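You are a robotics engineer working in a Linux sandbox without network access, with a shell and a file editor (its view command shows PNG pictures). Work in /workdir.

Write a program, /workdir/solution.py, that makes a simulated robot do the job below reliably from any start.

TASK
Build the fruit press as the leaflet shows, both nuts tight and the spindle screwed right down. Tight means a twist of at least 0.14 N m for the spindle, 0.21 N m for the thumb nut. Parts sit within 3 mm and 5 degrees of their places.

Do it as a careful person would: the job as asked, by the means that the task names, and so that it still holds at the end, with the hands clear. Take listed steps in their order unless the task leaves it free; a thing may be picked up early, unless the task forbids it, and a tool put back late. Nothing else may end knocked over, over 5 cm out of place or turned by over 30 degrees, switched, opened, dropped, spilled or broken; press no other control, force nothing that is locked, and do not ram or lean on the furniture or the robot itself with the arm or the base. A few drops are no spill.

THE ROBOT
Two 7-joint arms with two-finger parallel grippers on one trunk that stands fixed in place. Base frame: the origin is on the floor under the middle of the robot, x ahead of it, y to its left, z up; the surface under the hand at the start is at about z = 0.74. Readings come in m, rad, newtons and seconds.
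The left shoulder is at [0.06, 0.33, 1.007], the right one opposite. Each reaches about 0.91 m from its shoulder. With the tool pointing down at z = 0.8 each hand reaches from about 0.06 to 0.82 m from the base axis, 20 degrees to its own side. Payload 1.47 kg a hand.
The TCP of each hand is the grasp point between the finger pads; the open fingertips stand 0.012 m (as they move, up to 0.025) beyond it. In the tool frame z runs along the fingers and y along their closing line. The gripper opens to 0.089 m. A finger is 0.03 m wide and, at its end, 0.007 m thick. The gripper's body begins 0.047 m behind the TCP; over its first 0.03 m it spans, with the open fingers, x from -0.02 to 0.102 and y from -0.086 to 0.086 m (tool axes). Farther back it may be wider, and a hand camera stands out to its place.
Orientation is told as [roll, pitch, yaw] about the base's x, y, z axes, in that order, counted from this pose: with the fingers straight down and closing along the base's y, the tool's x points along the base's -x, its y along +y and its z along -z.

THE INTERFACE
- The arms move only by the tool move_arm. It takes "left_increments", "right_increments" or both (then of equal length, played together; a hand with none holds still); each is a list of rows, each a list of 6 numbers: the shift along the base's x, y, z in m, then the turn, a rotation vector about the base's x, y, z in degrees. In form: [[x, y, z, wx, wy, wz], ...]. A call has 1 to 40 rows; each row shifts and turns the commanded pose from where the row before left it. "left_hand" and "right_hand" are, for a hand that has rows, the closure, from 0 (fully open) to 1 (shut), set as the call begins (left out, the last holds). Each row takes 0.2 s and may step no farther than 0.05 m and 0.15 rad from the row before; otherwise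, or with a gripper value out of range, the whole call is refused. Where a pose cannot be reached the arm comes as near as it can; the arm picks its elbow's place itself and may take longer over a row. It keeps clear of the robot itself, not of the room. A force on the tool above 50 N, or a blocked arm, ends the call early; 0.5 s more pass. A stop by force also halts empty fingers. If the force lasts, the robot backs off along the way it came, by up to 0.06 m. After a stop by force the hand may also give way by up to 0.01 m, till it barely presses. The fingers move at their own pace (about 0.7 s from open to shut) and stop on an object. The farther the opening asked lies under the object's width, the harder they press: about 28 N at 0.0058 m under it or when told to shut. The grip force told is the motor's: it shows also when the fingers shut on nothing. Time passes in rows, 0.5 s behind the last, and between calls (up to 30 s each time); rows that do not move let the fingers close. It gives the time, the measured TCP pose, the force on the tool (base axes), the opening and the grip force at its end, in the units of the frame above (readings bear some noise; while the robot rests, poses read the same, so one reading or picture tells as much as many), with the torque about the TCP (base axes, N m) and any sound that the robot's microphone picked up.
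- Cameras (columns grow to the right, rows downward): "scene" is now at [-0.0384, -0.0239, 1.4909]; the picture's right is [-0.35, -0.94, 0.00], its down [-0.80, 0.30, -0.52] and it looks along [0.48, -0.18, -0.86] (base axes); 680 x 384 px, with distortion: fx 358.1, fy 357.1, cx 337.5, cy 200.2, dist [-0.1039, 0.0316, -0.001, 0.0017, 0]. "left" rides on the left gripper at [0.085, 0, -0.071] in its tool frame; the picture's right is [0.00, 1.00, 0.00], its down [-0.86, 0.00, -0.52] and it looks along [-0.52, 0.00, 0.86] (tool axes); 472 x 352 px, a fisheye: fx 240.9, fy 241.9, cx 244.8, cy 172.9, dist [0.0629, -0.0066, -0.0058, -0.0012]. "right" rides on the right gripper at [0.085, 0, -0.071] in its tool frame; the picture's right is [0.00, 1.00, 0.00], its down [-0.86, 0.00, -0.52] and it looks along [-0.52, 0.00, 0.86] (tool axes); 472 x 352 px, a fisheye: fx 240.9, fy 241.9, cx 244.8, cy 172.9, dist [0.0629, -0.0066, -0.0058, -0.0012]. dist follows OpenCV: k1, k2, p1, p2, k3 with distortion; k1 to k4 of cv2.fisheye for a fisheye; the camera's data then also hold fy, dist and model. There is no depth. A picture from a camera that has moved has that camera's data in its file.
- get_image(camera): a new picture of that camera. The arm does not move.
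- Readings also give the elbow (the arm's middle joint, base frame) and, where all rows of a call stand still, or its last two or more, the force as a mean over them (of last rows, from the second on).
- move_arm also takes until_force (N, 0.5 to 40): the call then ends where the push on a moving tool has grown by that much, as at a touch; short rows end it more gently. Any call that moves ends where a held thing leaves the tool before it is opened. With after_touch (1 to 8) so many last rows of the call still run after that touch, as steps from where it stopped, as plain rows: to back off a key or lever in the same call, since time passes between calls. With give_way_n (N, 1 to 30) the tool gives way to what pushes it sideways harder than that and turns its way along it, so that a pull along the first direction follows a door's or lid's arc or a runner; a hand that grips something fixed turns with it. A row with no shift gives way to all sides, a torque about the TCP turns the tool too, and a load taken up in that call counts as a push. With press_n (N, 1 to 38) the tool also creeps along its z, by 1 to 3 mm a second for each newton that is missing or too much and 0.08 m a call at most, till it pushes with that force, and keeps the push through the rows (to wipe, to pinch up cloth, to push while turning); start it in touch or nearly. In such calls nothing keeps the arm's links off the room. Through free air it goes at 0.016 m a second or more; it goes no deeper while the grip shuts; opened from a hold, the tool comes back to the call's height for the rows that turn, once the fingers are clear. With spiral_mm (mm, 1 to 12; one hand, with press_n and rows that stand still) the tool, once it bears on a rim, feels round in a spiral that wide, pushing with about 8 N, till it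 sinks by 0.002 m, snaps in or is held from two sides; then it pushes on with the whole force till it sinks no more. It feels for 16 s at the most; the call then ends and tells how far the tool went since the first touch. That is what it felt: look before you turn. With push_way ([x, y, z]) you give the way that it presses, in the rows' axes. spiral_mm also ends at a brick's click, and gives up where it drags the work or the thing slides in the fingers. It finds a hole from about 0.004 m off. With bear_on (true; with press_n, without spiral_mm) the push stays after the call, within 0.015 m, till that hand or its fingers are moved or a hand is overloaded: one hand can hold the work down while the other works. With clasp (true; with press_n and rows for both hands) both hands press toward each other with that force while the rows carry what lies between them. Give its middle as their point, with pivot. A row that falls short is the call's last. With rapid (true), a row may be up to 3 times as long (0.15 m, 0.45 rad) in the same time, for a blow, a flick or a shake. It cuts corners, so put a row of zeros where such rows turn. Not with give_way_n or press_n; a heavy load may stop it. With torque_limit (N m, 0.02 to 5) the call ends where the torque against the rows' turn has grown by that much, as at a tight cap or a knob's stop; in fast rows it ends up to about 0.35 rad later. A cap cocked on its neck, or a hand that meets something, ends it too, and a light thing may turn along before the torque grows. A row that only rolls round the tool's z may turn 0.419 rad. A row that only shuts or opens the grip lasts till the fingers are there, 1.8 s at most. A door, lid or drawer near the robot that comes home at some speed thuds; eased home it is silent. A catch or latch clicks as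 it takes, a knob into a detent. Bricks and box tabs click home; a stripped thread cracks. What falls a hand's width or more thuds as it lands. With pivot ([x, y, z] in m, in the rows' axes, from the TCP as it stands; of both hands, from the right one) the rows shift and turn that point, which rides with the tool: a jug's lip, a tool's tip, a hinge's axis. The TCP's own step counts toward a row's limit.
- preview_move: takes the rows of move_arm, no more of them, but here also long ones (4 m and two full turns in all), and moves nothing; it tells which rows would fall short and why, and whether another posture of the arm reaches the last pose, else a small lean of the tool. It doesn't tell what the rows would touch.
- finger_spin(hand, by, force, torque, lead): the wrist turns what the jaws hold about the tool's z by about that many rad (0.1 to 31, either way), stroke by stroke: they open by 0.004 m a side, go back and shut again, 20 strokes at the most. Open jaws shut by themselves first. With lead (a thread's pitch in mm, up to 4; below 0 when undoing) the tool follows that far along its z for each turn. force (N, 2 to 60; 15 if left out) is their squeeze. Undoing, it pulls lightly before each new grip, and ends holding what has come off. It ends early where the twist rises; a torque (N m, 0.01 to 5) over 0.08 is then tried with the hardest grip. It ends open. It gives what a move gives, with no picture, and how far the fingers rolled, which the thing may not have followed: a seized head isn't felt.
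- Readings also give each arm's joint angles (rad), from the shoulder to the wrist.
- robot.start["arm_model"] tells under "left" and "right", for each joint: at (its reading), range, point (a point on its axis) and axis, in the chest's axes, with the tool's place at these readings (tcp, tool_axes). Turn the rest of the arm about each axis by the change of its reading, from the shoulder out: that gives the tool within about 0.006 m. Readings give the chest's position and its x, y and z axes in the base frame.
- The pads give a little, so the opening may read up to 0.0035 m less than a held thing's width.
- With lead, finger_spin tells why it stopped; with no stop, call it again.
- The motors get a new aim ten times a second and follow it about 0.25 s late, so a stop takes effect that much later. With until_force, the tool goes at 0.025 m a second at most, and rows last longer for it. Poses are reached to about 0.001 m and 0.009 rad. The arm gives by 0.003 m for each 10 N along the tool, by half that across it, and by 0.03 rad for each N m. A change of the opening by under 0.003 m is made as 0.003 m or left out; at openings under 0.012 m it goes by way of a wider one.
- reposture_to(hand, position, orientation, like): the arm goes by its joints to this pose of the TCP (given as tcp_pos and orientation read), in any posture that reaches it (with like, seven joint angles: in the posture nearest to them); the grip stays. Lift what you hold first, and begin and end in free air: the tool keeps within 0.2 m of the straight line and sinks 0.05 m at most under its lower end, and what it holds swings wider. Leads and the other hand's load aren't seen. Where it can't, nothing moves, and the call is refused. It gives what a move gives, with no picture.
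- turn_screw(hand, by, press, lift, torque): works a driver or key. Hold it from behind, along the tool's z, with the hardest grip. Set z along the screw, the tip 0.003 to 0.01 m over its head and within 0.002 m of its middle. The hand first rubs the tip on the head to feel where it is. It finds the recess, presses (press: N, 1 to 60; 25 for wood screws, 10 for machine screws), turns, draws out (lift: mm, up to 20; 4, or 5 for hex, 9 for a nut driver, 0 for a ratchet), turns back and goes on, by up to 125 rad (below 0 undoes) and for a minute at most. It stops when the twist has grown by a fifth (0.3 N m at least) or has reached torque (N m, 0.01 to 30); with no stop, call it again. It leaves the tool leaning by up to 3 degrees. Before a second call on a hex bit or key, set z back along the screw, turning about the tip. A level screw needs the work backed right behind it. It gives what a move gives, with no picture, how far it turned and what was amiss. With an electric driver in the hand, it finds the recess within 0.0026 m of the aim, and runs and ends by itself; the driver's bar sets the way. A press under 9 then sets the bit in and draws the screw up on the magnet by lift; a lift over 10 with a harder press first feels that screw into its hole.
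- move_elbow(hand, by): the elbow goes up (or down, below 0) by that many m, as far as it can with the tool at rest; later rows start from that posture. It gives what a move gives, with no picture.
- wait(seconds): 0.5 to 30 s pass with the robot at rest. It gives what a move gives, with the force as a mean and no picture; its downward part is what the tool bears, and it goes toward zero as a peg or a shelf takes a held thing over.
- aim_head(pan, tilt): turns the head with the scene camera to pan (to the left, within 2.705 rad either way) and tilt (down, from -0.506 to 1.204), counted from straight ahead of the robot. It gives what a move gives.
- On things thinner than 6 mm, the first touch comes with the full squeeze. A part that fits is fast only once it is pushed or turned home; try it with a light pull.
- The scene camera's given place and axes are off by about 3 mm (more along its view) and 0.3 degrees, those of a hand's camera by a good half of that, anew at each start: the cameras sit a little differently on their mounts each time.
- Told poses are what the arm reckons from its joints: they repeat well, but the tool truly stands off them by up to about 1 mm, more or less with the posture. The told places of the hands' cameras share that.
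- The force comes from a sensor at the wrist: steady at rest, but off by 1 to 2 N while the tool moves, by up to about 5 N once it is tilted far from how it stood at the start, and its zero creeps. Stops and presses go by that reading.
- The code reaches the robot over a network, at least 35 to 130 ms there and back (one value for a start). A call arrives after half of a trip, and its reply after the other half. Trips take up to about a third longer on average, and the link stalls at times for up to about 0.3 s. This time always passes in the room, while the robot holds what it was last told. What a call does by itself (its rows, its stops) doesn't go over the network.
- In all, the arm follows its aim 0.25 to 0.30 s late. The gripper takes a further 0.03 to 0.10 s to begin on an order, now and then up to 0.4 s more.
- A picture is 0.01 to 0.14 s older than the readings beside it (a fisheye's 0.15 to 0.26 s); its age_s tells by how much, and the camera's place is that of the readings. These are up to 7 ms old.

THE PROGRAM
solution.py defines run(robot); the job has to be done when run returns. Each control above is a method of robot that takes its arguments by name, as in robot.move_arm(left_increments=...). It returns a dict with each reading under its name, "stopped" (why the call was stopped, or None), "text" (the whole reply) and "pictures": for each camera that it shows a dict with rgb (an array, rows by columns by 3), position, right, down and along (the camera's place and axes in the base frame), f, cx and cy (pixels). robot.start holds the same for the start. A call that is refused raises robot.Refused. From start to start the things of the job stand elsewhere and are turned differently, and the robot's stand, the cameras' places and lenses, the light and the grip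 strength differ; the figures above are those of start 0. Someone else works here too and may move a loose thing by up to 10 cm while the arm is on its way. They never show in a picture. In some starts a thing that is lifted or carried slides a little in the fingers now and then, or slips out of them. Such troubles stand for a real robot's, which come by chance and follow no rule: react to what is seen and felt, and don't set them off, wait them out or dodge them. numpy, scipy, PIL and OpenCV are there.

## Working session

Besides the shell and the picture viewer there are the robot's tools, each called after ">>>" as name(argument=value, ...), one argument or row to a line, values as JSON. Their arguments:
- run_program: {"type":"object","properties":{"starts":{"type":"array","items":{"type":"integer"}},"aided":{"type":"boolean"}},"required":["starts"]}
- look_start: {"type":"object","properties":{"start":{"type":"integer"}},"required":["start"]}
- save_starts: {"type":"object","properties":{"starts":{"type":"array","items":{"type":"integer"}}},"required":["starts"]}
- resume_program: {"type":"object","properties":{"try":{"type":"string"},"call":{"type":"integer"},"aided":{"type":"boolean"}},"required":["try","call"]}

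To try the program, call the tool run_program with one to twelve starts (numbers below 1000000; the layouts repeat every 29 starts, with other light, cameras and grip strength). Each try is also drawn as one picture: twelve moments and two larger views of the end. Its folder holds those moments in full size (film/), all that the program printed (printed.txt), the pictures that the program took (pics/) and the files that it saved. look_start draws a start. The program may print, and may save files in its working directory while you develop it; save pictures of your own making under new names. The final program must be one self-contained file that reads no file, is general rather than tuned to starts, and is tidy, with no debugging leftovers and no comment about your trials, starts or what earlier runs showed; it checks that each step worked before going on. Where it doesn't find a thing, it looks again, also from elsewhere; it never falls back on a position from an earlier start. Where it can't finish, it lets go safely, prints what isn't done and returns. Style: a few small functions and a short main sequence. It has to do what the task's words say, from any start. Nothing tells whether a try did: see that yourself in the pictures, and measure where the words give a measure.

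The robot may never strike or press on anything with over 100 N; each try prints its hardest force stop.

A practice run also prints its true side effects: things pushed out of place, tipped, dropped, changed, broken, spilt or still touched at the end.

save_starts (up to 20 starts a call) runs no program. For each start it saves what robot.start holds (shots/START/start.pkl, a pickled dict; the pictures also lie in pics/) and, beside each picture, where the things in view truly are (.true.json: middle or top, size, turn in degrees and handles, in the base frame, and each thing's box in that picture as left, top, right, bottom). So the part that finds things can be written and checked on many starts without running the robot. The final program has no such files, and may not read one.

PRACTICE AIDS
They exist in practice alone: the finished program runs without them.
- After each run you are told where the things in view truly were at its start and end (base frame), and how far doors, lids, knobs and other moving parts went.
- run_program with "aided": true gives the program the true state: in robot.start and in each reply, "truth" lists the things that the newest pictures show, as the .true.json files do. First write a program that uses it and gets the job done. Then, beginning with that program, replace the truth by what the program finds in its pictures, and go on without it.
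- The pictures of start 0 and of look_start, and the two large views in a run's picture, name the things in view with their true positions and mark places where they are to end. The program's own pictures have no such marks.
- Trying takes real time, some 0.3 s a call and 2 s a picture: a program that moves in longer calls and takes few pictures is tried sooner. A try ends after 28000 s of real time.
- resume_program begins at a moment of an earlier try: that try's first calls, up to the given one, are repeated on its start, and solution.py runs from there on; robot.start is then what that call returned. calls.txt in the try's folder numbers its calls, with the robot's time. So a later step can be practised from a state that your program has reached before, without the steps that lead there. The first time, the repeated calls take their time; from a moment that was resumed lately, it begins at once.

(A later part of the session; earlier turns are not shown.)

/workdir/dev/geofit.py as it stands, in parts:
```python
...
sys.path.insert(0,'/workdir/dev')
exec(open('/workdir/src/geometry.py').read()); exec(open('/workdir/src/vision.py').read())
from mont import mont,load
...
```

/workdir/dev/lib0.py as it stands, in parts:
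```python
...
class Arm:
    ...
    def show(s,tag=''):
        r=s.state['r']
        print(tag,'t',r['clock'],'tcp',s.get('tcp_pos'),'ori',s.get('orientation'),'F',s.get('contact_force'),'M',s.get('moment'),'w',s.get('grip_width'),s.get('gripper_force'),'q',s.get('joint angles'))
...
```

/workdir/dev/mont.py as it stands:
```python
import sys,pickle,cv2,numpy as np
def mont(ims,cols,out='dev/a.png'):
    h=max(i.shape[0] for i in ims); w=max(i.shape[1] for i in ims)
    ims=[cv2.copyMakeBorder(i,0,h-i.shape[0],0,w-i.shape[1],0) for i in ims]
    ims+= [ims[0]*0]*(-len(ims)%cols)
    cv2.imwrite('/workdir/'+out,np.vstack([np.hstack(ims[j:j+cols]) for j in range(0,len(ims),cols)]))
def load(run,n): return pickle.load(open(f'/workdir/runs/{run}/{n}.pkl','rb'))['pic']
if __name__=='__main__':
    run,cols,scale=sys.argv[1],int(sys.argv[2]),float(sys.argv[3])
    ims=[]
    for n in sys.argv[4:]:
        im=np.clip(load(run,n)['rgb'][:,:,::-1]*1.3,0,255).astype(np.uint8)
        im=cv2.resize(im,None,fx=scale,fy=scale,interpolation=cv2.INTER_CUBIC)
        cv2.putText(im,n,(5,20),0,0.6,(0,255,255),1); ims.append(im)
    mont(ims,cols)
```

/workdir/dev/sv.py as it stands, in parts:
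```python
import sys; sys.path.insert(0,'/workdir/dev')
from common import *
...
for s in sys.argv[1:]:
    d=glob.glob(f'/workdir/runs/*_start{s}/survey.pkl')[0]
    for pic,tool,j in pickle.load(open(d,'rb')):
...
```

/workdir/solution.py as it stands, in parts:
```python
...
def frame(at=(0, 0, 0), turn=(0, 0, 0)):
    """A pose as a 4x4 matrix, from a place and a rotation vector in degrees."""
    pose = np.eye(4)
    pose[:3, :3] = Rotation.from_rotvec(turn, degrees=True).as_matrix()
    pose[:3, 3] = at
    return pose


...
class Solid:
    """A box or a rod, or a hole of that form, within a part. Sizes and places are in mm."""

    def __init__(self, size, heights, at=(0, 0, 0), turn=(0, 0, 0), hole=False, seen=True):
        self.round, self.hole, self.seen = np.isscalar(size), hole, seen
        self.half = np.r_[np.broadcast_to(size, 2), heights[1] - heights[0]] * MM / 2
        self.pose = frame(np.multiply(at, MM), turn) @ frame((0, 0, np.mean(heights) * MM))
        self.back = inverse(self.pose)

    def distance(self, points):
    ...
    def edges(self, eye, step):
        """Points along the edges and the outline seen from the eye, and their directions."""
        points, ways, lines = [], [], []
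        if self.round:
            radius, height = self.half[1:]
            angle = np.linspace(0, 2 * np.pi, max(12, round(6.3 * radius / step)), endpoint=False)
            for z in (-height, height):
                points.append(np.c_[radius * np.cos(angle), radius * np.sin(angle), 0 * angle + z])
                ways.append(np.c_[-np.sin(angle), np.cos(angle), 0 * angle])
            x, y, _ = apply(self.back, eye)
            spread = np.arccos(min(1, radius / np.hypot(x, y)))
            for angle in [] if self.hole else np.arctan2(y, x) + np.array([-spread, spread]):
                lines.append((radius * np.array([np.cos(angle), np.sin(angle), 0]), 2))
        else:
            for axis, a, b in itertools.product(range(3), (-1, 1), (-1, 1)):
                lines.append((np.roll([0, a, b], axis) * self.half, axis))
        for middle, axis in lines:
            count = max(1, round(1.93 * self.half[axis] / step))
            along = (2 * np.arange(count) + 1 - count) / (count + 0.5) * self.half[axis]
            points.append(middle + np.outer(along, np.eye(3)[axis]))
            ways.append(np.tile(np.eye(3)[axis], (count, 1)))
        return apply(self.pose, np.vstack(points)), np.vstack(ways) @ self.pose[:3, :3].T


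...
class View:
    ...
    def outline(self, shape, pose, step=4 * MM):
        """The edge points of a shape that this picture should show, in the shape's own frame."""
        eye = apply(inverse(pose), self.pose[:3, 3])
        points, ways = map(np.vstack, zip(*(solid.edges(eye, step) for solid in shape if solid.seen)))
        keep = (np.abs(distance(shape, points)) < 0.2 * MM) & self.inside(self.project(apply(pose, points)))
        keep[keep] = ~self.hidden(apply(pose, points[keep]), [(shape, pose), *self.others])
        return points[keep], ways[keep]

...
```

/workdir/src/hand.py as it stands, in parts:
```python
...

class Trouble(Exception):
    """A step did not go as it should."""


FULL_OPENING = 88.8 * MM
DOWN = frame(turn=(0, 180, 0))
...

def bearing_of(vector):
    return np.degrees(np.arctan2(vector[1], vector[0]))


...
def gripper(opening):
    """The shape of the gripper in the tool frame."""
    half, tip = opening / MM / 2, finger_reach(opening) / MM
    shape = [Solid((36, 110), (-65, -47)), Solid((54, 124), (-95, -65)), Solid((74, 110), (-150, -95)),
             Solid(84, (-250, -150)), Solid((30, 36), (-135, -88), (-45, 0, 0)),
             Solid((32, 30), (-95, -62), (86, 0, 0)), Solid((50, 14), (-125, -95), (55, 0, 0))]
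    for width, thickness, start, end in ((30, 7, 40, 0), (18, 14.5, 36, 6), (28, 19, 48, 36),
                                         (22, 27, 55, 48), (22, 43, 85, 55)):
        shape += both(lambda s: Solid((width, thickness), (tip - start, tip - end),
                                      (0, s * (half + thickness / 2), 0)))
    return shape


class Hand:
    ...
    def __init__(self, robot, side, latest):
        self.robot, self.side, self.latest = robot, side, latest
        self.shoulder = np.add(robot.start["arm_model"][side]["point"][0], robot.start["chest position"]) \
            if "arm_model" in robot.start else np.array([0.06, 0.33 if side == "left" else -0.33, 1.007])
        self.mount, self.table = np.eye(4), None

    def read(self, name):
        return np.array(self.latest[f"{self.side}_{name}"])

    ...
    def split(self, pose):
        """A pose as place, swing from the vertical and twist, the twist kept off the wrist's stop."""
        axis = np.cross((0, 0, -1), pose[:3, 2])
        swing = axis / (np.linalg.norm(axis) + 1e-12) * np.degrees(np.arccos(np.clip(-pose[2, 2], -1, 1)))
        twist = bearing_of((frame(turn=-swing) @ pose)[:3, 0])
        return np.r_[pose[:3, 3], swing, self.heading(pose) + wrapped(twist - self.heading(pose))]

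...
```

```bash
cd /workdir; cat > src/geometry.py <<'E'
import itertools

import cv2
import numpy as np
from scipy.spatial.transform import Rotation

MM = 0.001


class Trouble(Exception):
    """A step did not go as it should."""


# ---------------------------------------------------------------- frames and shapes

def frame(at=(0, 0, 0), turn=(0, 0, 0)):
    """A pose as a 4x4 matrix, from a place and a rotation vector in degrees."""
    pose = np.eye(4)
    pose[:3, :3] = Rotation.from_rotvec(turn, degrees=True).as_matrix()
    pose[:3, 3] = at
    return pose


def yawed(degrees):
    return frame(turn=(0, 0, degrees))


def shifted(pose, x=0.0, y=0.0, z=0.0):
    return frame((x, y, z)) @ pose


def inverse(pose):
    return np.linalg.inv(pose)


def apply(pose, points):
    return np.asarray(points) @ pose[:3, :3].T + pose[:3, 3]


def turn_of(pose):
    return Rotation.from_matrix(pose[:3, :3]).as_rotvec(degrees=True)


def around(radius, degrees, z=0):
    return radius * np.cos(np.radians(degrees)), radius * np.sin(np.radians(degrees)), z


def bearing_of(vector):
    return np.degrees(np.arctan2(vector[1], vector[0]))


def wrapped(degrees):
    return (degrees + 180) % 360 - 180


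def apart(one, other):
    return np.linalg.norm(one[:3, 3] - other[:3, 3])


def both(make):
    return [make(-1), make(1)]


class Solid:
    """A box or a rod, or a hole of that form, within a part. Sizes and places are in mm."""

    def __init__(self, size, heights, at=(0, 0, 0), turn=(0, 0, 0), hole=False, seen=True):
        self.round, self.hole, self.seen = np.isscalar(size), hole, seen
        self.half = np.r_[np.broadcast_to(size, 2), heights[1] - heights[0]] * MM / 2
        self.pose = frame(np.multiply(at, MM), turn) @ frame((0, 0, np.mean(heights) * MM))
        self.back = inverse(self.pose)

    def distance(self, points):
        over = np.abs(self.back[:3, :3] @ points.T + self.back[:3, 3:])
        over = [np.hypot(*over[:2]), over[2]] if self.round else over
        over = over - self.half[int(self.round):, None]
        return np.sqrt((np.maximum(over, 0) ** 2).sum(0)) + np.minimum(over.max(0), 0)

    def edges(self, eye, step):
        """Points along the edges and the outline seen from the eye, and their directions."""
        points, ways, lines = [], [], []
        if self.round:
            radius, height = self.half[1:]
            angle = np.linspace(0, 2 * np.pi, max(12, round(6.3 * radius / step)), endpoint=False)
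            for z in (-height, height):
                points.append(np.c_[radius * np.cos(angle), radius * np.sin(angle), 0 * angle + z])
                ways.append(np.c_[-np.sin(angle), np.cos(angle), 0 * angle])
            x, y, _ = apply(self.back, eye)
            spread = np.degrees(np.arccos(radius / max(radius, np.hypot(x, y))))
            if not self.hole:
                lines = both(lambda s: (around(radius, bearing_of((x, y)) + s * spread), 2))
        else:
            for axis, a, b in itertools.product(range(3), (-1, 1), (-1, 1)):
                lines.append((np.roll([0, a, b], axis) * self.half, axis))
        for middle, axis in lines:
            count = max(1, round(2 * self.half[axis] / step))
            along = (2 * np.arange(count) + 1 - count) / (count + 0.5) * self.half[axis]
            points.append(middle + np.outer(along, np.eye(3)[axis]))
            ways.append(np.tile(np.eye(3)[axis], (count, 1)))
        return apply(self.pose, np.vstack(points)), np.vstack(ways) @ self.pose[:3, :3].T


class Shape:
    """Solids and holes, taken in their order. `points` lie along all of its edges."""

    def __init__(self, *solids):
        self.solids = solids
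        points = np.vstack([solid.edges(eye, 4 * MM)[0] for solid in solids for eye in np.diag((9, 9, 0))[:1 + solid.round]])
        self.low, self.high = points.min(0), points.max(0)
        self.points = points[np.abs(self.distance(points)) < 0.2 * MM]

    def distance(self, points, horizon=0.02):
        """The signed distance of points from the shape, up to a horizon."""
        near = np.all((points > self.low - horizon) & (points < self.high + horizon), -1)
        result, close = np.full(near.shape, float(horizon)), points[near]
        gaps = result[near]
        for solid in self.solids if len(close) else ():
            own = solid.distance(close)
            gaps = np.maximum(gaps, -own) if solid.hole else np.minimum(gaps, own)
        result[near] = gaps
        return result

    def edges(self, eye, step):
        points, ways = map(np.vstack, zip(*(solid.edges(eye, step) for solid in self.solids if solid.seen)))
        real = np.abs(self.distance(points)) < 0.2 * MM
        return points[real], ways[real]


def hidden(eye, points, bodies):
    """Which points lie behind one of the bodies, given as (shape, pose) pairs."""
    length = np.linalg.norm(eye - points, axis=1, keepdims=True)
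    steps = np.r_[np.arange(1, 30, 2), np.arange(32, 330, 5)] * MM
    rays = points[:, None] + np.minimum(steps, length - 0.03)[..., None] * ((eye - points) / length)[:, None]
    behind = np.zeros(len(points), bool)
    for shape, pose in bodies:
        behind[~behind] = shape.distance(apply(inverse(pose), rays[~behind]), 0).min(1) < -0.2 * MM
    return behind
E
cat > src/parts.py <<'E'


# ---------------------------------------------------------------- the kit

TABLE_Z = 0.74
BASE = Shape(*both(lambda s: Solid((100, 40), (0, 7), (0, s * 94, 0))),
             *both(lambda s: Solid((40, 24), (7, 32), (0, s * 100, 0))),
             Solid((30, 22), (28, 37), (-101, 0, 0), seen=False),
             Solid(176, (30, 46)), Solid(168, (34, 47), hole=True),
             Solid(136, (34, 50)), Solid(90, (34, 50), hole=True),
             *[Solid((12.6, 22.6), (34, 50), around(55, a), (0, 0, a), hole=True) for a in range(0, 360, 30)],
             *both(lambda s: Solid(14, (32, 184), (0, s * 100, 0))),
             *both(lambda s: Solid(7, (184, 214), (0, s * 100, 0))))
PLATE = Shape(Solid(87, (0, 14)), Solid(24, (14, 42)))
BLOCK = Shape(Solid(44, (0, 132)))
STAVE = Shape(Solid((22, 12), (0, 107)), Solid((19, 9), (107, 110), seen=False))
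LUGS = both(lambda s: Solid((20, 14), (2, 18), (s * 74, 0, 0)))
BLACK_HOOP = Shape(*LUGS, Solid(134, (0, 18)), Solid(126, (0, 18), hole=True))
RED_HOOP = Shape(*LUGS, Solid(132, (0, 21)), Solid(126, (0, 18), hole=True), Solid(100, (17, 21), hole=True))
BAR = Shape(Solid((232, 32), (0, 16)), Solid(14.5, (0, 16), hole=True),
            *both(lambda s: Solid(8.4, (0, 16), (s * 100, 0, 0), hole=True)))
NUT = Shape(Solid(18, (0, 6), seen=False), Solid(28, (6, 18)), Solid(8, (0, 18), hole=True))
SPINDLE = Shape(Solid(13, (0, 48)), Solid(22, (48, 68)), Solid(12, (-45, 45), (0, 0, 58), (0, 90, 0)))
HOLDER = Shape(Solid((70, 60), (0, 30)), Solid(15, (4, 30), hole=True))
POCKETS = [frame((x * MM, y * MM, 6 * MM)) for x in range(-85, 86, 34) for y in (-36, 36)]
RACK = Shape(Solid((222, 108), (0, 17)))
FULL_RACK = Shape(*RACK.solids, *[Solid((22, 12), (0, 108), pocket[:3, 3] / MM) for pocket in POCKETS])
LEAFLET = Shape(Solid((425, 100), (0, 2)), Solid((440, 10), (0, 360), (0, -50, 0), (-30, 0, 0), seen=False))

# Bounds of redness, blueness and brightness, counted from the table's.
RED = (0.3, 3), (-0.6, 1), (-3, 1)
BLACK = (-1, -0.08), (0.08, 2), (-3, -0.2)
STEEL = (-1, -0.08), (0.12, 2), (-0.3, 3)
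PAPER = (-1, -0.08), (0.12, 2), (0.2, 3)
BRASS = (-0.05, 0.3), (-3, -0.3), (-1, 3)
DARK_WOOD = (0.06, 0.3), (-0.45, -0.06), (-1, 0.4)
PALE_WOOD = (0, 0.25), (-0.45, -0.06), (-0.3, 1)
E
cat > src/vision.py <<'E'


# ---------------------------------------------------------------- pictures

def table_grid(low, high, step):
    xs, ys = np.meshgrid(np.arange(low[0], high[0], step), np.arange(low[1], high[1], step), indexing="ij")
    return np.stack([xs, ys, 0 * xs + TABLE_Z], -1)


class View:
    """A picture with its camera. `blockers` are the (shape, pose) pairs that ride in front of it."""

    def __init__(self, picture, mount, blockers):
        self.lens, self.mount, self.blockers = picture, mount, blockers
        self.told = frame(picture["position"])
        axes = np.array([picture[name] for name in ("right", "down", "along")]).T
        self.told[:3, :3] = Rotation.from_matrix(axes).as_matrix()
        self.image = cv2.GaussianBlur(picture["rgb"].astype(np.float32), (0, 0), 0.6)
        red, green, blue = np.moveaxis(np.log(self.image + 6), -1, 0)
        self.tones = np.stack([red - green, blue - green, green], -1)
        pixels = self.project(table_grid((0.25, -0.75), (0.85, 0.4), 0.01))
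        self.tones -= np.median(self.sample(pixels, self.tones)[self.sample(pixels, self.clear()) > 0.5], 0)

    @property
    def pose(self):
        return self.told @ self.mount

    def project(self, points, camera=None):
        x, y, z = np.moveaxis(apply(inverse(self.pose if camera is None else camera), points), -1, 0)
        radius = np.hypot(x, y) + 1e-9
        angle = np.minimum(np.arctan2(radius, z), 1.3)
        scale = angle * np.polyval([*self.lens["dist"][::-1], 1], angle ** 2) / radius
        return np.stack([self.lens["cx"] + self.lens["f"] * x * scale, self.lens["cy"] + self.lens["fy"] * y * scale], -1)

    def inside(self, pixels):
        return np.all((pixels > 5) & (pixels < np.subtract(self.image.shape[1::-1], 6)), -1)

    def sample(self, pixels, image):
        return cv2.remap(image, pixels.astype(np.float32), None, cv2.INTER_LINEAR, borderMode=cv2.BORDER_CONSTANT)

    def clear(self, others=()):
        """A mask of the pixels that show neither the hand nor one of the other bodies."""
        mask = np.pad(np.ones(np.subtract(self.image.shape[:2], 8), np.float32), 4)
        for shape, pose in [*self.blockers, *others]:
            for solid in shape.solids:
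                pixels = self.project(apply(pose, solid.edges(np.ones(3), 0.01)[0]))
                if not solid.hole and self.inside(pixels).any():
                    cv2.fillConvexPoly(mask, cv2.convexHull(pixels.round().astype(np.int32)), 0)
        return cv2.erode(mask, np.ones((3, 3)))

    def outline(self, shape, pose, others, step):
        """The edge points of a shape that this picture should show, in the shape's own frame."""
        eye = self.pose[:3, 3]
        points, ways = shape.edges(apply(inverse(pose), eye), step)
        keep = self.inside(self.project(apply(pose, points)))
        keep[keep] = ~hidden(eye, apply(pose, points[keep]), [(shape, pose), *self.blockers, *others])
        return points[keep], ways[keep]

    def nearest_edges(self, pixels, normals, reach):
        """For each pixel, how far along its normal the picture's edge lies, and how clear it is."""
        offsets = np.arange(-reach - 1, reach + 1.1, 0.5)
        line = pixels[:, None] + offsets[:, None] * normals[:, None]
        along = normals[:, None, ::-1] * (1, -1)
        profile = sum(self.sample(line + side * along, self.image) for side in (-1.2, 0, 1.2)) / 3
        slope = np.linalg.norm(profile[:, 2:] - profile[:, :-2], axis=-1) / (profile.mean((1, 2))[:, None] + 30)
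        before, here, after = slope[:, :-2], slope[:, 1:-1], slope[:, 2:]
        peaks = np.where((here >= before) & (here > after), here, 0)
        best = np.argmax(np.sqrt(peaks) * np.exp(-(offsets[2:-2] / reach) ** 2), axis=1)
        before, here, after, peak = (a[np.arange(len(best)), best] for a in (before, here, after, peaks))
        between = np.clip(0.25 * (before - after) / np.minimum(before - 2 * here + after, -1e-6), -0.25, 0.25)
        return offsets[2:-2][best] + between, np.clip((peak - 0.02) / 0.06, 0, 1)


def adjust(views, shape, model, spread, others=(), reaches=(4, 3, 2, 1.5, 1.5)):
    """Find the values for which model(view, values), a pose and a camera, lays a shape's edges on
    those in the pictures. Returns them and the share of the shape's edges that then show."""
    values, step = np.zeros(len(spread)), np.linalg.norm(shape.high - shape.low) / 70
    outlines = [(view, *view.outline(shape, model(view, values)[0], others, step)) for view in views]
    outlines = [outline for outline in outlines if len(outline[1]) > 5]
    if not outlines:
        return values, 0.0

    def pixels_of(view, points, change=0):
        pose, camera = model(view, values + change)
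        return view.project(apply(pose, points), camera)

    for reach in reaches:
        rows = []
        for view, points, ways in outlines:
            pixels = pixels_of(view, points)
            normals = (pixels_of(view, points + ways * MM) - pixels)[:, ::-1] * (1, -1)
            normals /= np.linalg.norm(normals, axis=1, keepdims=True) + 1e-9
            slopes = [((pixels_of(view, points, change / 100) - pixels) * normals).sum(1) * 100 for change in np.diag(spread)]
            rows.append(np.column_stack([*view.nearest_edges(pixels, normals, reach), *slopes]))
        gaps, clarity, slopes = np.split(np.vstack(rows), [1, 2], axis=1)
        change, so_far = np.zeros((len(spread), 1)), (values / np.maximum(spread, 1e-9))[:, None]
        for _ in range(6):
            weights = clarity / (1 + ((gaps - slopes @ change) / (0.3 * reach)) ** 2)
            change = np.linalg.solve(slopes.T @ (weights * slopes) + np.eye(len(spread)), slopes.T @ (weights * gaps) - so_far)
        values = values + change[:, 0] * spread
    return values, float(np.mean(clarity * (np.abs(gaps - slopes @ change) < 0.9)))


def nudged(pose, values, pivot):
    """A pose shifted (mm) and turned (degrees) in the axes of a pivot."""
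    return pivot @ frame(values[:3] * MM, values[3:6]) @ inverse(pivot) @ pose


def fit(views, shape, pose, others=(), spread=(5, 5, 0, 0, 0, 5), pivot=None, **options):
    """The pose near the given one that matches the pictures best, and how well it does."""
    pivot = frame(pose[:3, 3]) if pivot is None else pivot
    values, match = adjust(views, shape, lambda view, v: (nudged(pose, v, pivot), view.pose), spread, others, **options)
    return nudged(pose, values, pivot), match
E
cat > src/search.py <<'E'


def top_view(views, masks, grid, colour):
    """Likeness to a colour and the edges' doubled direction on a level grid, over all views."""
    (low, high), likeness, edges, total = np.transpose(colour), 0, 0, 0.02
    for view, mask in zip(views, masks):
        pixels, way = view.project(grid), view.pose[:3, 3] - grid
        weight = view.sample(pixels, mask) * (0.1 * way[..., 2] / np.linalg.norm(way, axis=-1) ** 3) ** 1.5
        tones = view.sample(pixels, view.tones)
        down, across = np.gradient(tones * (1.5, 1.5, 1), axis=(0, 1))
        square = ((down + 1j * across) ** 2).sum(-1)
        likeness += weight * np.clip(np.minimum(tones - low, high - tones) / (0.06, 0.08, 0.2) + 0.5, 0, 1).prod(-1)
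        edges += weight * square / (np.abs(square) + 0.05 ** 2)
        total += weight
    return likeness / total, edges / total


def stencils(shape, rest, step):
    """For each level of a shape seen from above: its height, where its colour and its edges lie."""
    sky = np.array([0, 0, 99.0])
    points, ways = shape.edges(apply(inverse(rest), sky), step / 2)
    points, ways = apply(rest, points), ways @ rest[:3, :3].T
    lifted = apply(inverse(rest), points[:, None] + np.outer(np.arange(3, 40, 3) * MM, (0, 0, 1)))
    top = (np.abs(ways[:, 2]) < 0.5) & (shape.distance(lifted)[:, 0] > 0.15 * MM) & (shape.distance(lifted).min(1) > 0)
    points, ways = points[top], ways[top]
    span = int(np.hypot(*points[:, :2].T).max() / step) + 6
    patch = table_grid((-span * step,) * 2, ((span + 0.5) * step,) * 2, step) * (1, 1, 0)
    levels, found = np.round(points[:, 2] / (7 * MM)), []
    for level in [level for level in set(levels) if np.mean(levels == level) > 0.05]:
        here, height = levels == level, points[levels == level, 2].mean()
        below, above = (shape.distance(apply(inverse(rest), patch + (0, 0, height + z))) for z in (-MM, 12 * MM))
        edges = np.zeros(below.shape, complex)
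        np.add.at(edges, tuple((points[here, :2] / step + span).round().astype(int).T), -(ways[here] @ (1, -1j, 0)) ** 2)
        inner, outer = (below < 0) & (above > 0), (below > 3 * MM) & (below < 9 * MM)
        found.append((height, here.mean() * (inner / max(1, inner.sum()) - outer / outer.sum()), edges / len(points)))
    return found


def search(views, shape, colour, rest, yaws, low, high, others=(), count=3, step=2 * MM):
    """The poses on the table where a shape's colour and edges show best, with their scores."""
    grid, masks = table_grid(low, high, step), [view.clear(others) for view in views]
    scores = np.zeros((len(yaws), *grid.shape[:2]), np.float32)
    for height, paint, rim in stencils(shape, rest, step):
        likeness, edges = top_view(views, masks, grid + (0, 0, height), colour)
        for score, yaw in zip(scores, yaws):
            turn = cv2.getRotationMatrix2D((len(rim) // 2,) * 2, float(yaw), 1)
            turned = rim * np.exp(-2j * np.radians(yaw))
            for layer, kernel in ((likeness, paint / 2), (edges.real, turned.real), (edges.imag, -turned.imag)):
                kernel = cv2.warpAffine(np.float32(kernel), turn, kernel.shape)
                score += cv2.filter2D(np.float32(layer), -1, kernel, borderType=cv2.BORDER_CONSTANT)
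    best, turn, found = scores.max(0), scores.argmax(0), []
    for _ in range(count):
        at = np.unravel_index(best.argmax(), best.shape)
        found.append((float(best[at]), frame(grid[at], (0, 0, yaws[turn[at]])) @ rest))
        best[np.linalg.norm(grid - grid[at], axis=-1) < 0.02] = -1
    return found
E
cat > dev/common.py <<'E'
import sys,pickle,json,glob,time
sys.path.insert(0,'/workdir/dev')
from mont import mont,load
import os
for f in ['geometry','parts','vision','search','hand','plan','steps']:
    if os.path.exists(f'/workdir/src/{f}.py'): exec(compile(open(f'/workdir/src/{f}.py').read(),f'/workdir/src/{f}.py','exec'))
np.set_printoptions(precision=4,suppress=True,linewidth=170)
def start(i): return pickle.load(open(f'/workdir/shots/{i}/start.pkl','rb'))
def truth(i):
    th={}
    for c in ['scene','left','right']:
        for t in json.load(open(f'/workdir/shots/{i}/pics/000_{c}.true.json'))['things']: th[(t['name'],tuple(t['centre']))]=t
    return list(th.values())
def yaw(T): return np.degrees(np.arctan2(T[1,0],T[0,0]))
def draw(v,things,others=(),pad=14,step=2*MM,box=None,size=None,scale=3,name='',full=False,gain=1.3):
    pts=[v.project(apply(pose,v.outline(shape,pose,[*others,*[t for t in things if t[1] is not pose]],step)[0])) for shape,pose in things]
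    pts=np.vstack(pts) if pts else np.zeros((0,2))
    h,w=v.image.shape[:2]
    if len(pts)==0 or full: lo,hi=np.array([0,0]),np.array([w,h])
    else: lo=np.maximum(pts.min(0)-pad,0).astype(int); hi=np.minimum(pts.max(0)+pad,(w,h)).astype(int)
    if box is not None: lo,hi=np.array(box[:2]),np.array(box[2:])
    if size: scale=size/max(hi-lo)
    im=np.clip(v.lens['rgb'][lo[1]:hi[1],lo[0]:hi[0],::-1]*gain,0,255).astype(np.uint8)
    im=cv2.resize(im,None,fx=scale,fy=scale,interpolation=cv2.INTER_CUBIC)
    for p in (pts-lo+.5)*scale-.5: cv2.circle(im,tuple(np.round(p*16).astype(int)),10 if scale>1.5 else 4,(0,255,0),-1,cv2.LINE_AA,4)
    cv2.putText(im,name,(3,14),0,0.5,(0,255,255),1)
    return im
def survey_views(s):
    d=glob.glob(f'/workdir/runs/*_start{s}/survey.pkl')[0]
    return [View(pic,np.eye(4),[(gripper(FULL_OPENING),tool)]) for pic,tool,j in pickle.load(open(d,'rb'))]
E
python - <<'E'
import re
s=open('/workdir/src/hand.py').read()
s=s.replace('''class Trouble(Exception):
    """A step did not go as it should."""


''','')
for fn in ['shifted','wrapped','bearing_of','turn_of']:
    s=re.sub(r'def %s\(.*?\n\n\n'%fn,'',s,flags=re.S,count=1)
s=s.replace("    return shape\n","    return Shape(*shape)\n")
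open('/workdir/src/hand.py','w').write(s)
E
cat > dev/t2.py <<'E'
import sys; sys.path.insert(0,'/workdir/dev')
from common import *
I=np.eye(4)
LY=frame((0,0,11*MM))@frame(turn=(-85,0,0))@frame((0,0,-58*MM))
K=[('base',BASE,RED,I,[0]),('leaflet',LEAFLET,PAPER,I,range(-130,-49,2)),('rack',FULL_RACK,PALE_WOOD,I,range(0,180,3)),('red',RED_HOOP,RED,I,range(0,180,6)),('black',BLACK_HOOP,BLACK,I,range(0,180,6)),
('bar',BAR,RED,I,range(0,180,2)),('block',BLOCK,STEEL,I,[0]),('plate',PLATE,DARK_WOOD,I,[0]),('holder',HOLDER,PALE_WOOD,I,range(0,180,6)),('nut',NUT,BRASS,I,[0]),('nut',NUT,BRASS,I,[0]),('spindle',SPINDLE,STEEL,LY,range(0,360,8))]
ims=[]
for s in map(int,sys.argv[1:]):
    vs=survey_views(s); known=[]
    for n,sh,col,rest,yaws in K:
        t=time.time()
        f=search(vs,sh,col,rest,list(yaws),(0.15,-0.92),(1.0,0.38),known,count=2)
        t1=time.time()
        r=[fit(vs,sh,p,known) for sc,p in f]
        print(s,n,'%.1f+%.1fs'%(t1-t,time.time()-t1),[(round(sc,2),round(m,2),(p[:2,3]*1000).round().astype(int).tolist(),round(yaw(p))) for (sc,_),(p,m) in zip(f,r)])
        known.append((sh,r[0][0]))
    ims+=[draw(vs[k],known,full=True,scale=1,step=5*MM) for k in (0,1,4)]
mont(ims,3)
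E
python dev/t2.py 29 35
```

```text
29 base 1.0+0.2s [(nan, 0.24, [150, -920], 0), (nan, 0.25, [151, -898], 0)]
29 leaflet 1.6+0.0s [(nan, 0.22, [153, -920], -129), (nan, 0.2, [151, -901], -129)]
29 rack 4.8+0.2s [(nan, 0.36, [150, -921], -1), (nan, 0.39, [151, -899], 1)]
29 red 1.1+0.1s [(nan, 0.43, [147, -918], 2), (nan, 0.34, [143, -899], -2)]
29 black 1.1+0.1s [(nan, 0.41, [147, -918], 2), (nan, 0.25, [154, -891], 0)]
29 bar 3.3+0.1s [(nan, 0.46, [153, -920], 4), (nan, 0.35, [153, -896], 0)]
29 block 0.3+0.0s [(nan, 0.55, [153, -920], 0), (nan, 0.45, [150, -901], 0)]
29 plate 0.6+0.0s [(nan, 0.0, [150, -920], 0), (nan, 0.0, [150, -900], 0)]
29 holder 1.2+0.0s [(nan, 0.0, [150, -920], 0), (nan, 0.0, [150, -900], 0)]
29 nut 0.3+0.0s [(nan, 0.0, [150, -920], 0), (nan, 0.0, [150, -900], 0)]
29 nut 0.4+0.0s [(nan, 0.0, [150, -920], 0), (nan, 0.0, [150, -900], 0)]
29 spindle 4.2+0.0s [(nan, 0.0, [150, -978], 0), (nan, 0.0, [150, -958], 0)]
35 base 0.9+0.2s [(nan, 0.24, [151, -920], -2), (nan, 0.27, [149, -899], 1)]
35 leaflet 1.4+0.0s [(nan, 0.14, [149, -923], -130), (nan, 0.17, [150, -893], -133)]
35 rack 4.7+0.2s [(nan, 0.36, [145, -924], 1), (nan, 0.35, [151, -900], 1)]
35 red 1.1+0.1s [(nan, 0.37, [148, -919], 2), (nan, 0.43, [149, -896], 0)]
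35 black 1.1+0.1s [(nan, 0.32, [148, -919], 2), (nan, 0.38, [147, -899], 1)]
35 bar 3.3+0.1s [(nan, 0.31, [151, -921], 2), (nan, 0.29, [152, -899], 3)]
35 block 0.3+0.0s [(nan, 0.96, [152, -915], 0), (nan, 0.66, [144, -895], 0)]
35 plate 0.6+0.0s [(nan, 0.0, [150, -920], 0), (nan, 0.0, [150, -900], 0)]
35 holder 1.2+0.1s [(nan, 0.0, [150, -920], 0), (nan, 0.0, [150, -900], 0)]
35 nut 0.3+0.0s [(nan, 0.0, [150, -920], 0), (nan, 0.0, [150, -900], 0)]
35 nut 0.3+0.0s [(nan, 0.0, [150, -920], 0), (nan, 0.0, [150, -900], 0)]
35 spindle 4.2+0.0s [(nan, 0.0, [150, -978], 0), (nan, 0.0, [150, -958], 0)]
numpy/_core/fromnumeric.py:3860: RuntimeWarning: Mean of empty slice.
  return _methods._mean(a, axis=axis, dtype=dtype,
numpy/_core/_methods.py:136: RuntimeWarning: invalid value encountered in divide
  ret = um.true_divide(
/workdir/src/search.py:13: RuntimeWarning: invalid value encountered in divide
  edges += weight * square / (np.abs(square) + 0.05 ** 2)
```

View /workdir/dev/a.png

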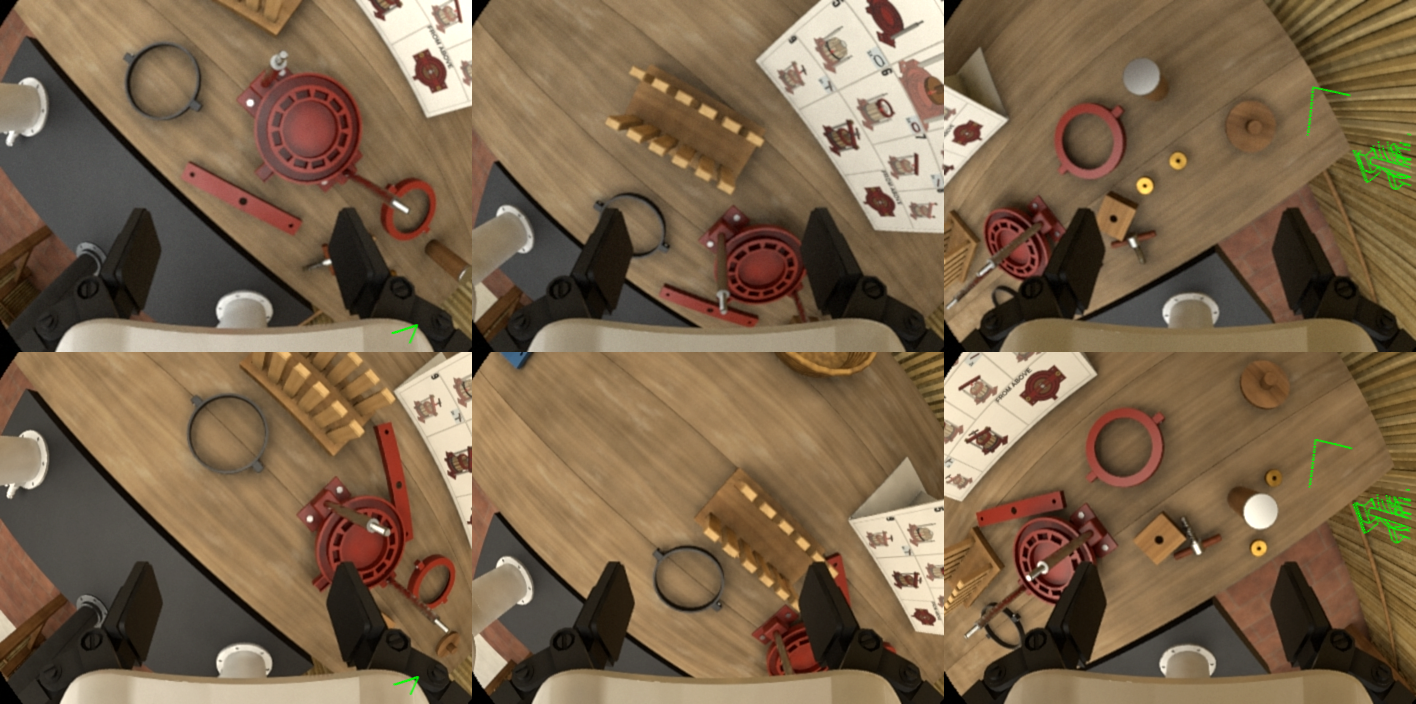

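```bash
cd /workdir; python - <<'E'
s=open('/workdir/src/vision.py').read()
s=s.replace('''                pixels = self.project(apply(pose, solid.edges(np.ones(3), 0.01)[0]))
                if not solid.hole and self.inside(pixels).any():
                    cv2.fillConvexPoly(mask, cv2.convexHull(pixels.round().astype(np.int32)), 0)
''','''                pixels = self.project(apply(pose, solid.edges(np.ones(3), 5 * MM)[0]))
                if not solid.hole and self.inside(pixels).any():
                    cv2.fillConvexPoly(mask, cv2.convexHull(np.int32(pixels[self.inside(pixels, -40)] + 0.5)), 0)
''')
s=s.replace('''    def inside(self, pixels):
        return np.all((pixels > 5) & (pixels < np.subtract(self.image.shape[1::-1], 6)), -1)''','''    def inside(self, pixels, margin=6):
        return np.all((pixels > margin) & (pixels < np.subtract(self.image.shape[1::-1], margin)), -1)''')
open('/workdir/src/vision.py','w').write(s)
E
python dev/t2.py 29 35; python - <<'E'
import sys; sys.path.insert(0,'/workdir/dev')
from common import *
v=survey_views(29)[0]
a=cv2.imread('/workdir/dev/a.png')
m=(v.lens['rgb'][:,:,::-1]*1.3+(1-v.clear())[...,None]*np.array([80,0,0])).clip(0,255).astype(np.uint8)
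a[:352,:472]=m
cv2.imwrite('/workdir/dev/a.png',a)
E
```

```text
29 base 1.0+0.2s [(nan, 0.24, [150, -920], 0), (nan, 0.25, [151, -898], 0)]
29 leaflet 1.5+0.0s [(nan, 0.22, [153, -920], -129), (nan, 0.2, [151, -901], -129)]
29 rack 4.6+0.2s [(nan, 0.36, [150, -921], -1), (nan, 0.39, [151, -899], 1)]
29 red 1.1+0.1s [(nan, 0.43, [147, -918], 2), (nan, 0.34, [143, -899], -2)]
29 black 1.1+0.1s [(nan, 0.41, [147, -918], 2), (nan, 0.25, [154, -891], 0)]
29 bar 3.3+0.1s [(nan, 0.46, [153, -920], 4), (nan, 0.35, [153, -896], 0)]
29 block 0.3+0.0s [(nan, 0.55, [153, -920], 0), (nan, 0.45, [150, -901], 0)]
29 plate 0.6+0.0s [(nan, 0.0, [150, -920], 0), (nan, 0.0, [150, -900], 0)]
29 holder 1.2+0.0s [(nan, 0.0, [150, -920], 0), (nan, 0.0, [150, -900], 0)]
29 nut 0.3+0.0s [(nan, 0.0, [150, -920], 0), (nan, 0.0, [150, -900], 0)]
29 nut 0.4+0.0s [(nan, 0.0, [150, -920], 0), (nan, 0.0, [150, -900], 0)]
29 spindle 4.2+0.0s [(nan, 0.0, [150, -978], 0), (nan, 0.0, [150, -958], 0)]
35 base 0.9+0.2s [(nan, 0.24, [151, -920], -2), (nan, 0.27, [149, -899], 1)]
35 leaflet 1.4+0.0s [(nan, 0.14, [149, -923], -130), (nan, 0.17, [150, -893], -133)]
35 rack 4.6+0.2s [(nan, 0.36, [145, -924], 1), (nan, 0.35, [151, -900], 1)]
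35 red 1.1+0.1s [(nan, 0.37, [148, -919], 2), (nan, 0.43, [149, -896], 0)]
35 black 1.1+0.1s [(nan, 0.32, [148, -919], 2), (nan, 0.38, [147, -899], 1)]
35 bar 3.4+0.1s [(nan, 0.31, [151, -921], 2), (nan, 0.29, [152, -899], 3)]
35 block 0.3+0.0s [(nan, 0.96, [152, -915], 0), (nan, 0.66, [144, -895], 0)]
35 plate 0.6+0.0s [(nan, 0.0, [150, -920], 0), (nan, 0.0, [150, -900], 0)]
35 holder 1.2+0.0s [(nan, 0.0, [150, -920], 0), (nan, 0.0, [150, -900], 0)]
35 nut 0.3+0.0s [(nan, 0.0, [150, -920], 0), (nan, 0.0, [150, -900], 0)]
35 nut 0.3+0.0s [(nan, 0.0, [150, -920], 0), (nan, 0.0, [150, -900], 0)]
35 spindle 4.2+0.0s [(nan, 0.0, [150, -978], 0), (nan, 0.0, [150, -958], 0)]
numpy/_core/fromnumeric.py:3860: RuntimeWarning: Mean of empty slice.
  return _methods._mean(a, axis=axis, dtype=dtype,
numpy/_core/_methods.py:136: RuntimeWarning: invalid value encountered in divide
  ret = um.true_divide(
/workdir/src/search.py:13: RuntimeWarning: invalid value encountered in divide
  edges += weight * square / (np.abs(square) + 0.05 ** 2)
numpy/_core/fromnumeric.py:3860: RuntimeWarning: Mean of empty slice.
  return _methods._mean(a, axis=axis, dtype=dtype,
numpy/_core/_methods.py:136: RuntimeWarning: invalid value encountered in divide
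  ret = um.true_divide(
```

View /workdir/dev/a.png

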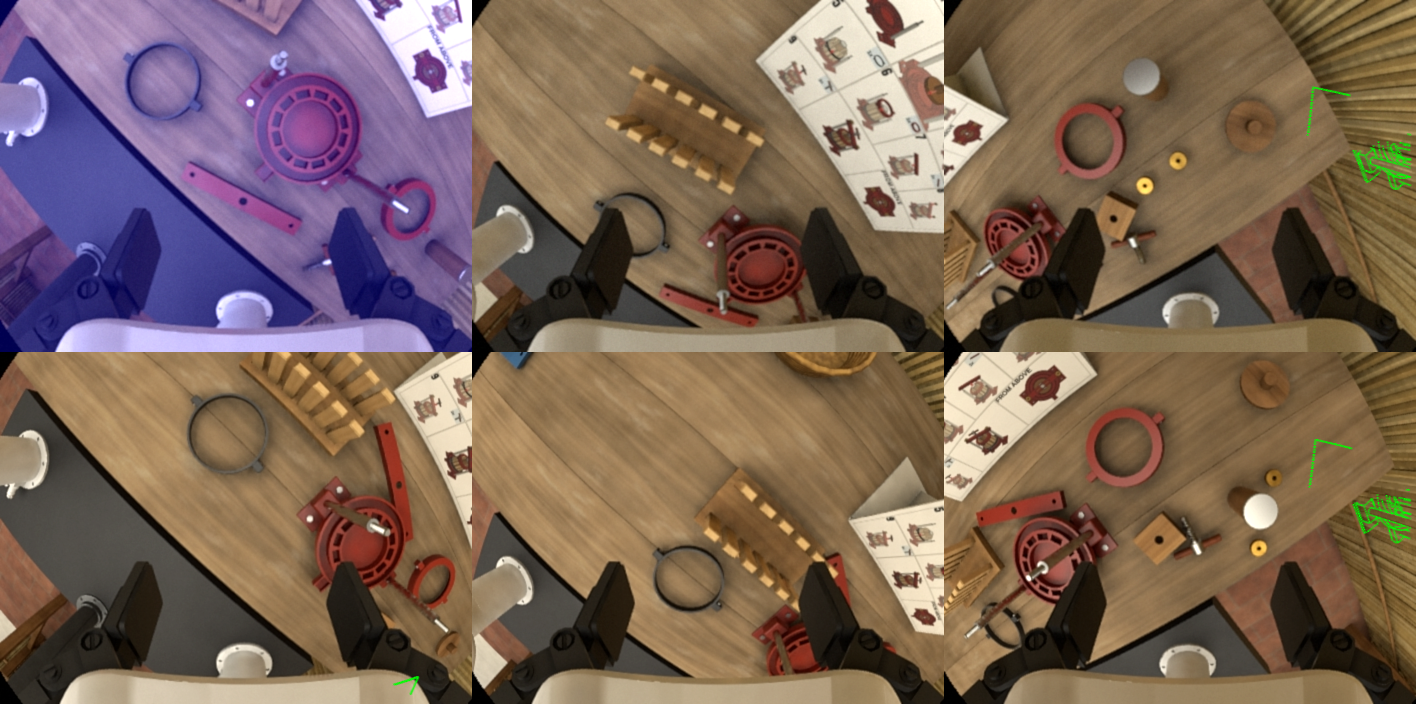

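```bash
cd /workdir; python - <<'E'
s=open('/workdir/src/vision.py').read()
s=s.replace('''        for shape, pose in [*self.blockers, *others]:
            for solid in shape.solids:
''','''        for shape, pose in [*self.blockers, *others]:
            for solid in [solid for solid in shape.solids if solid.distance(apply(inverse(pose), [self.pose[:3, 3]])) > 0.03]:
''')
open('/workdir/src/vision.py','w').write(s)
E
python dev/t2.py 29 35; python - <<'E'
import sys; sys.path.insert(0,'/workdir/dev')
from common import *
v=survey_views(29)[0]
a=cv2.imread('/workdir/dev/a.png')
m=(v.lens['rgb'][:,:,::-1]*1.3+(1-v.clear())[...,None]*np.array([80,0,0])).clip(0,255).astype(np.uint8)
a[:352,:472]=m
cv2.imwrite('/workdir/dev/a.png',a)
E
```

```text
29 base 1.0+0.4s [(0.75, 0.38, [416, -118], 0), (0.45, 0.29, [435, -124], 0)]
29 leaflet 1.5+0.1s [(0.49, 0.25, [169, -103], -73), (0.49, 0.25, [162, -82], -73)]
29 rack 4.9+0.3s [(0.69, 0.45, [522, 146], 101), (0.54, 0.41, [516, 180], 102)]
29 red 1.1+0.2s [(0.76, 0.36, [479, -404], 96), (0.52, 0.32, [305, 112], 98)]
29 black 1.2+0.2s [(0.89, 0.3, [304, 111], 98), (0.33, 0.22, [319, 98], 15)]
29 bar 3.5+0.1s [(0.78, 0.34, [253, -133], 107), (0.62, 0.33, [263, -150], 107)]
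29 block 0.4+0.1s [(1.29, 0.43, [479, -552], -3), (0.51, 0.11, [163, -215], 0)]
29 plate 0.7+0.1s [(0.87, 0.32, [334, -647], 0), (0.5, 0.22, [340, -348], 0)]
29 holder 1.3+0.1s [(1.0, 0.42, [340, -360], 119), (0.46, 0.22, [163, -691], 0)]
29 nut 0.4+0.1s [(1.23, 0.48, [356, -513], -1), (1.08, 0.41, [355, -443], 0)]
29 nut 0.4+0.1s [(1.08, 0.41, [355, -443], 0), (0.55, 0.6, [642, -811], 0)]
29 spindle 4.5+0.1s [(0.51, 0.32, [228, -335], -111), (0.45, 0.35, [977, 34], 163)]
35 base 0.9+0.4s [(0.54, 0.38, [413, -267], 1), (0.35, 0.29, [433, -264], 0)]
35 leaflet 1.7+0.1s [(0.48, 0.43, [476, -321], -116), (0.48, 0.36, [602, -322], -93)]
35 rack 4.9+0.3s [(0.54, 0.51, [535, -10], 91), (0.4, 0.44, [534, 24], 91)]
35 red 1.2+0.1s [(0.64, 0.45, [500, -502], 94), (0.48, 0.28, [378, 28], 88)]
35 black 1.1+0.1s [(0.85, 0.35, [378, 27], 88), (0.32, 0.45, [866, 170], 150)]
35 bar 3.4+0.1s [(0.48, 0.39, [666, -399], 86), (0.46, 0.39, [668, -370], 86)]
35 block 0.4+0.1s [(1.4, 0.53, [313, -614], 13), (0.56, 0.09, [167, -250], 0)]
35 plate 0.6+0.1s [(0.91, 0.46, [455, -762], 0), (0.4, 0.26, [336, -467], 0)]
35 holder 1.3+0.2s [(0.82, 0.35, [337, -465], 99), (0.46, 0.25, [320, -466], 97)]
35 nut 0.4+0.1s [(1.35, 0.41, [313, -681], 0), (1.31, 0.41, [223, -595], 0)]
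35 nut 0.4+0.1s [(1.31, 0.41, [223, -595], 0), (0.58, 0.41, [905, -240], 0)]
35 spindle 4.2+0.1s [(0.6, 0.38, [343, -518], 80), (0.37, 0.27, [287, -563], -15)]
```

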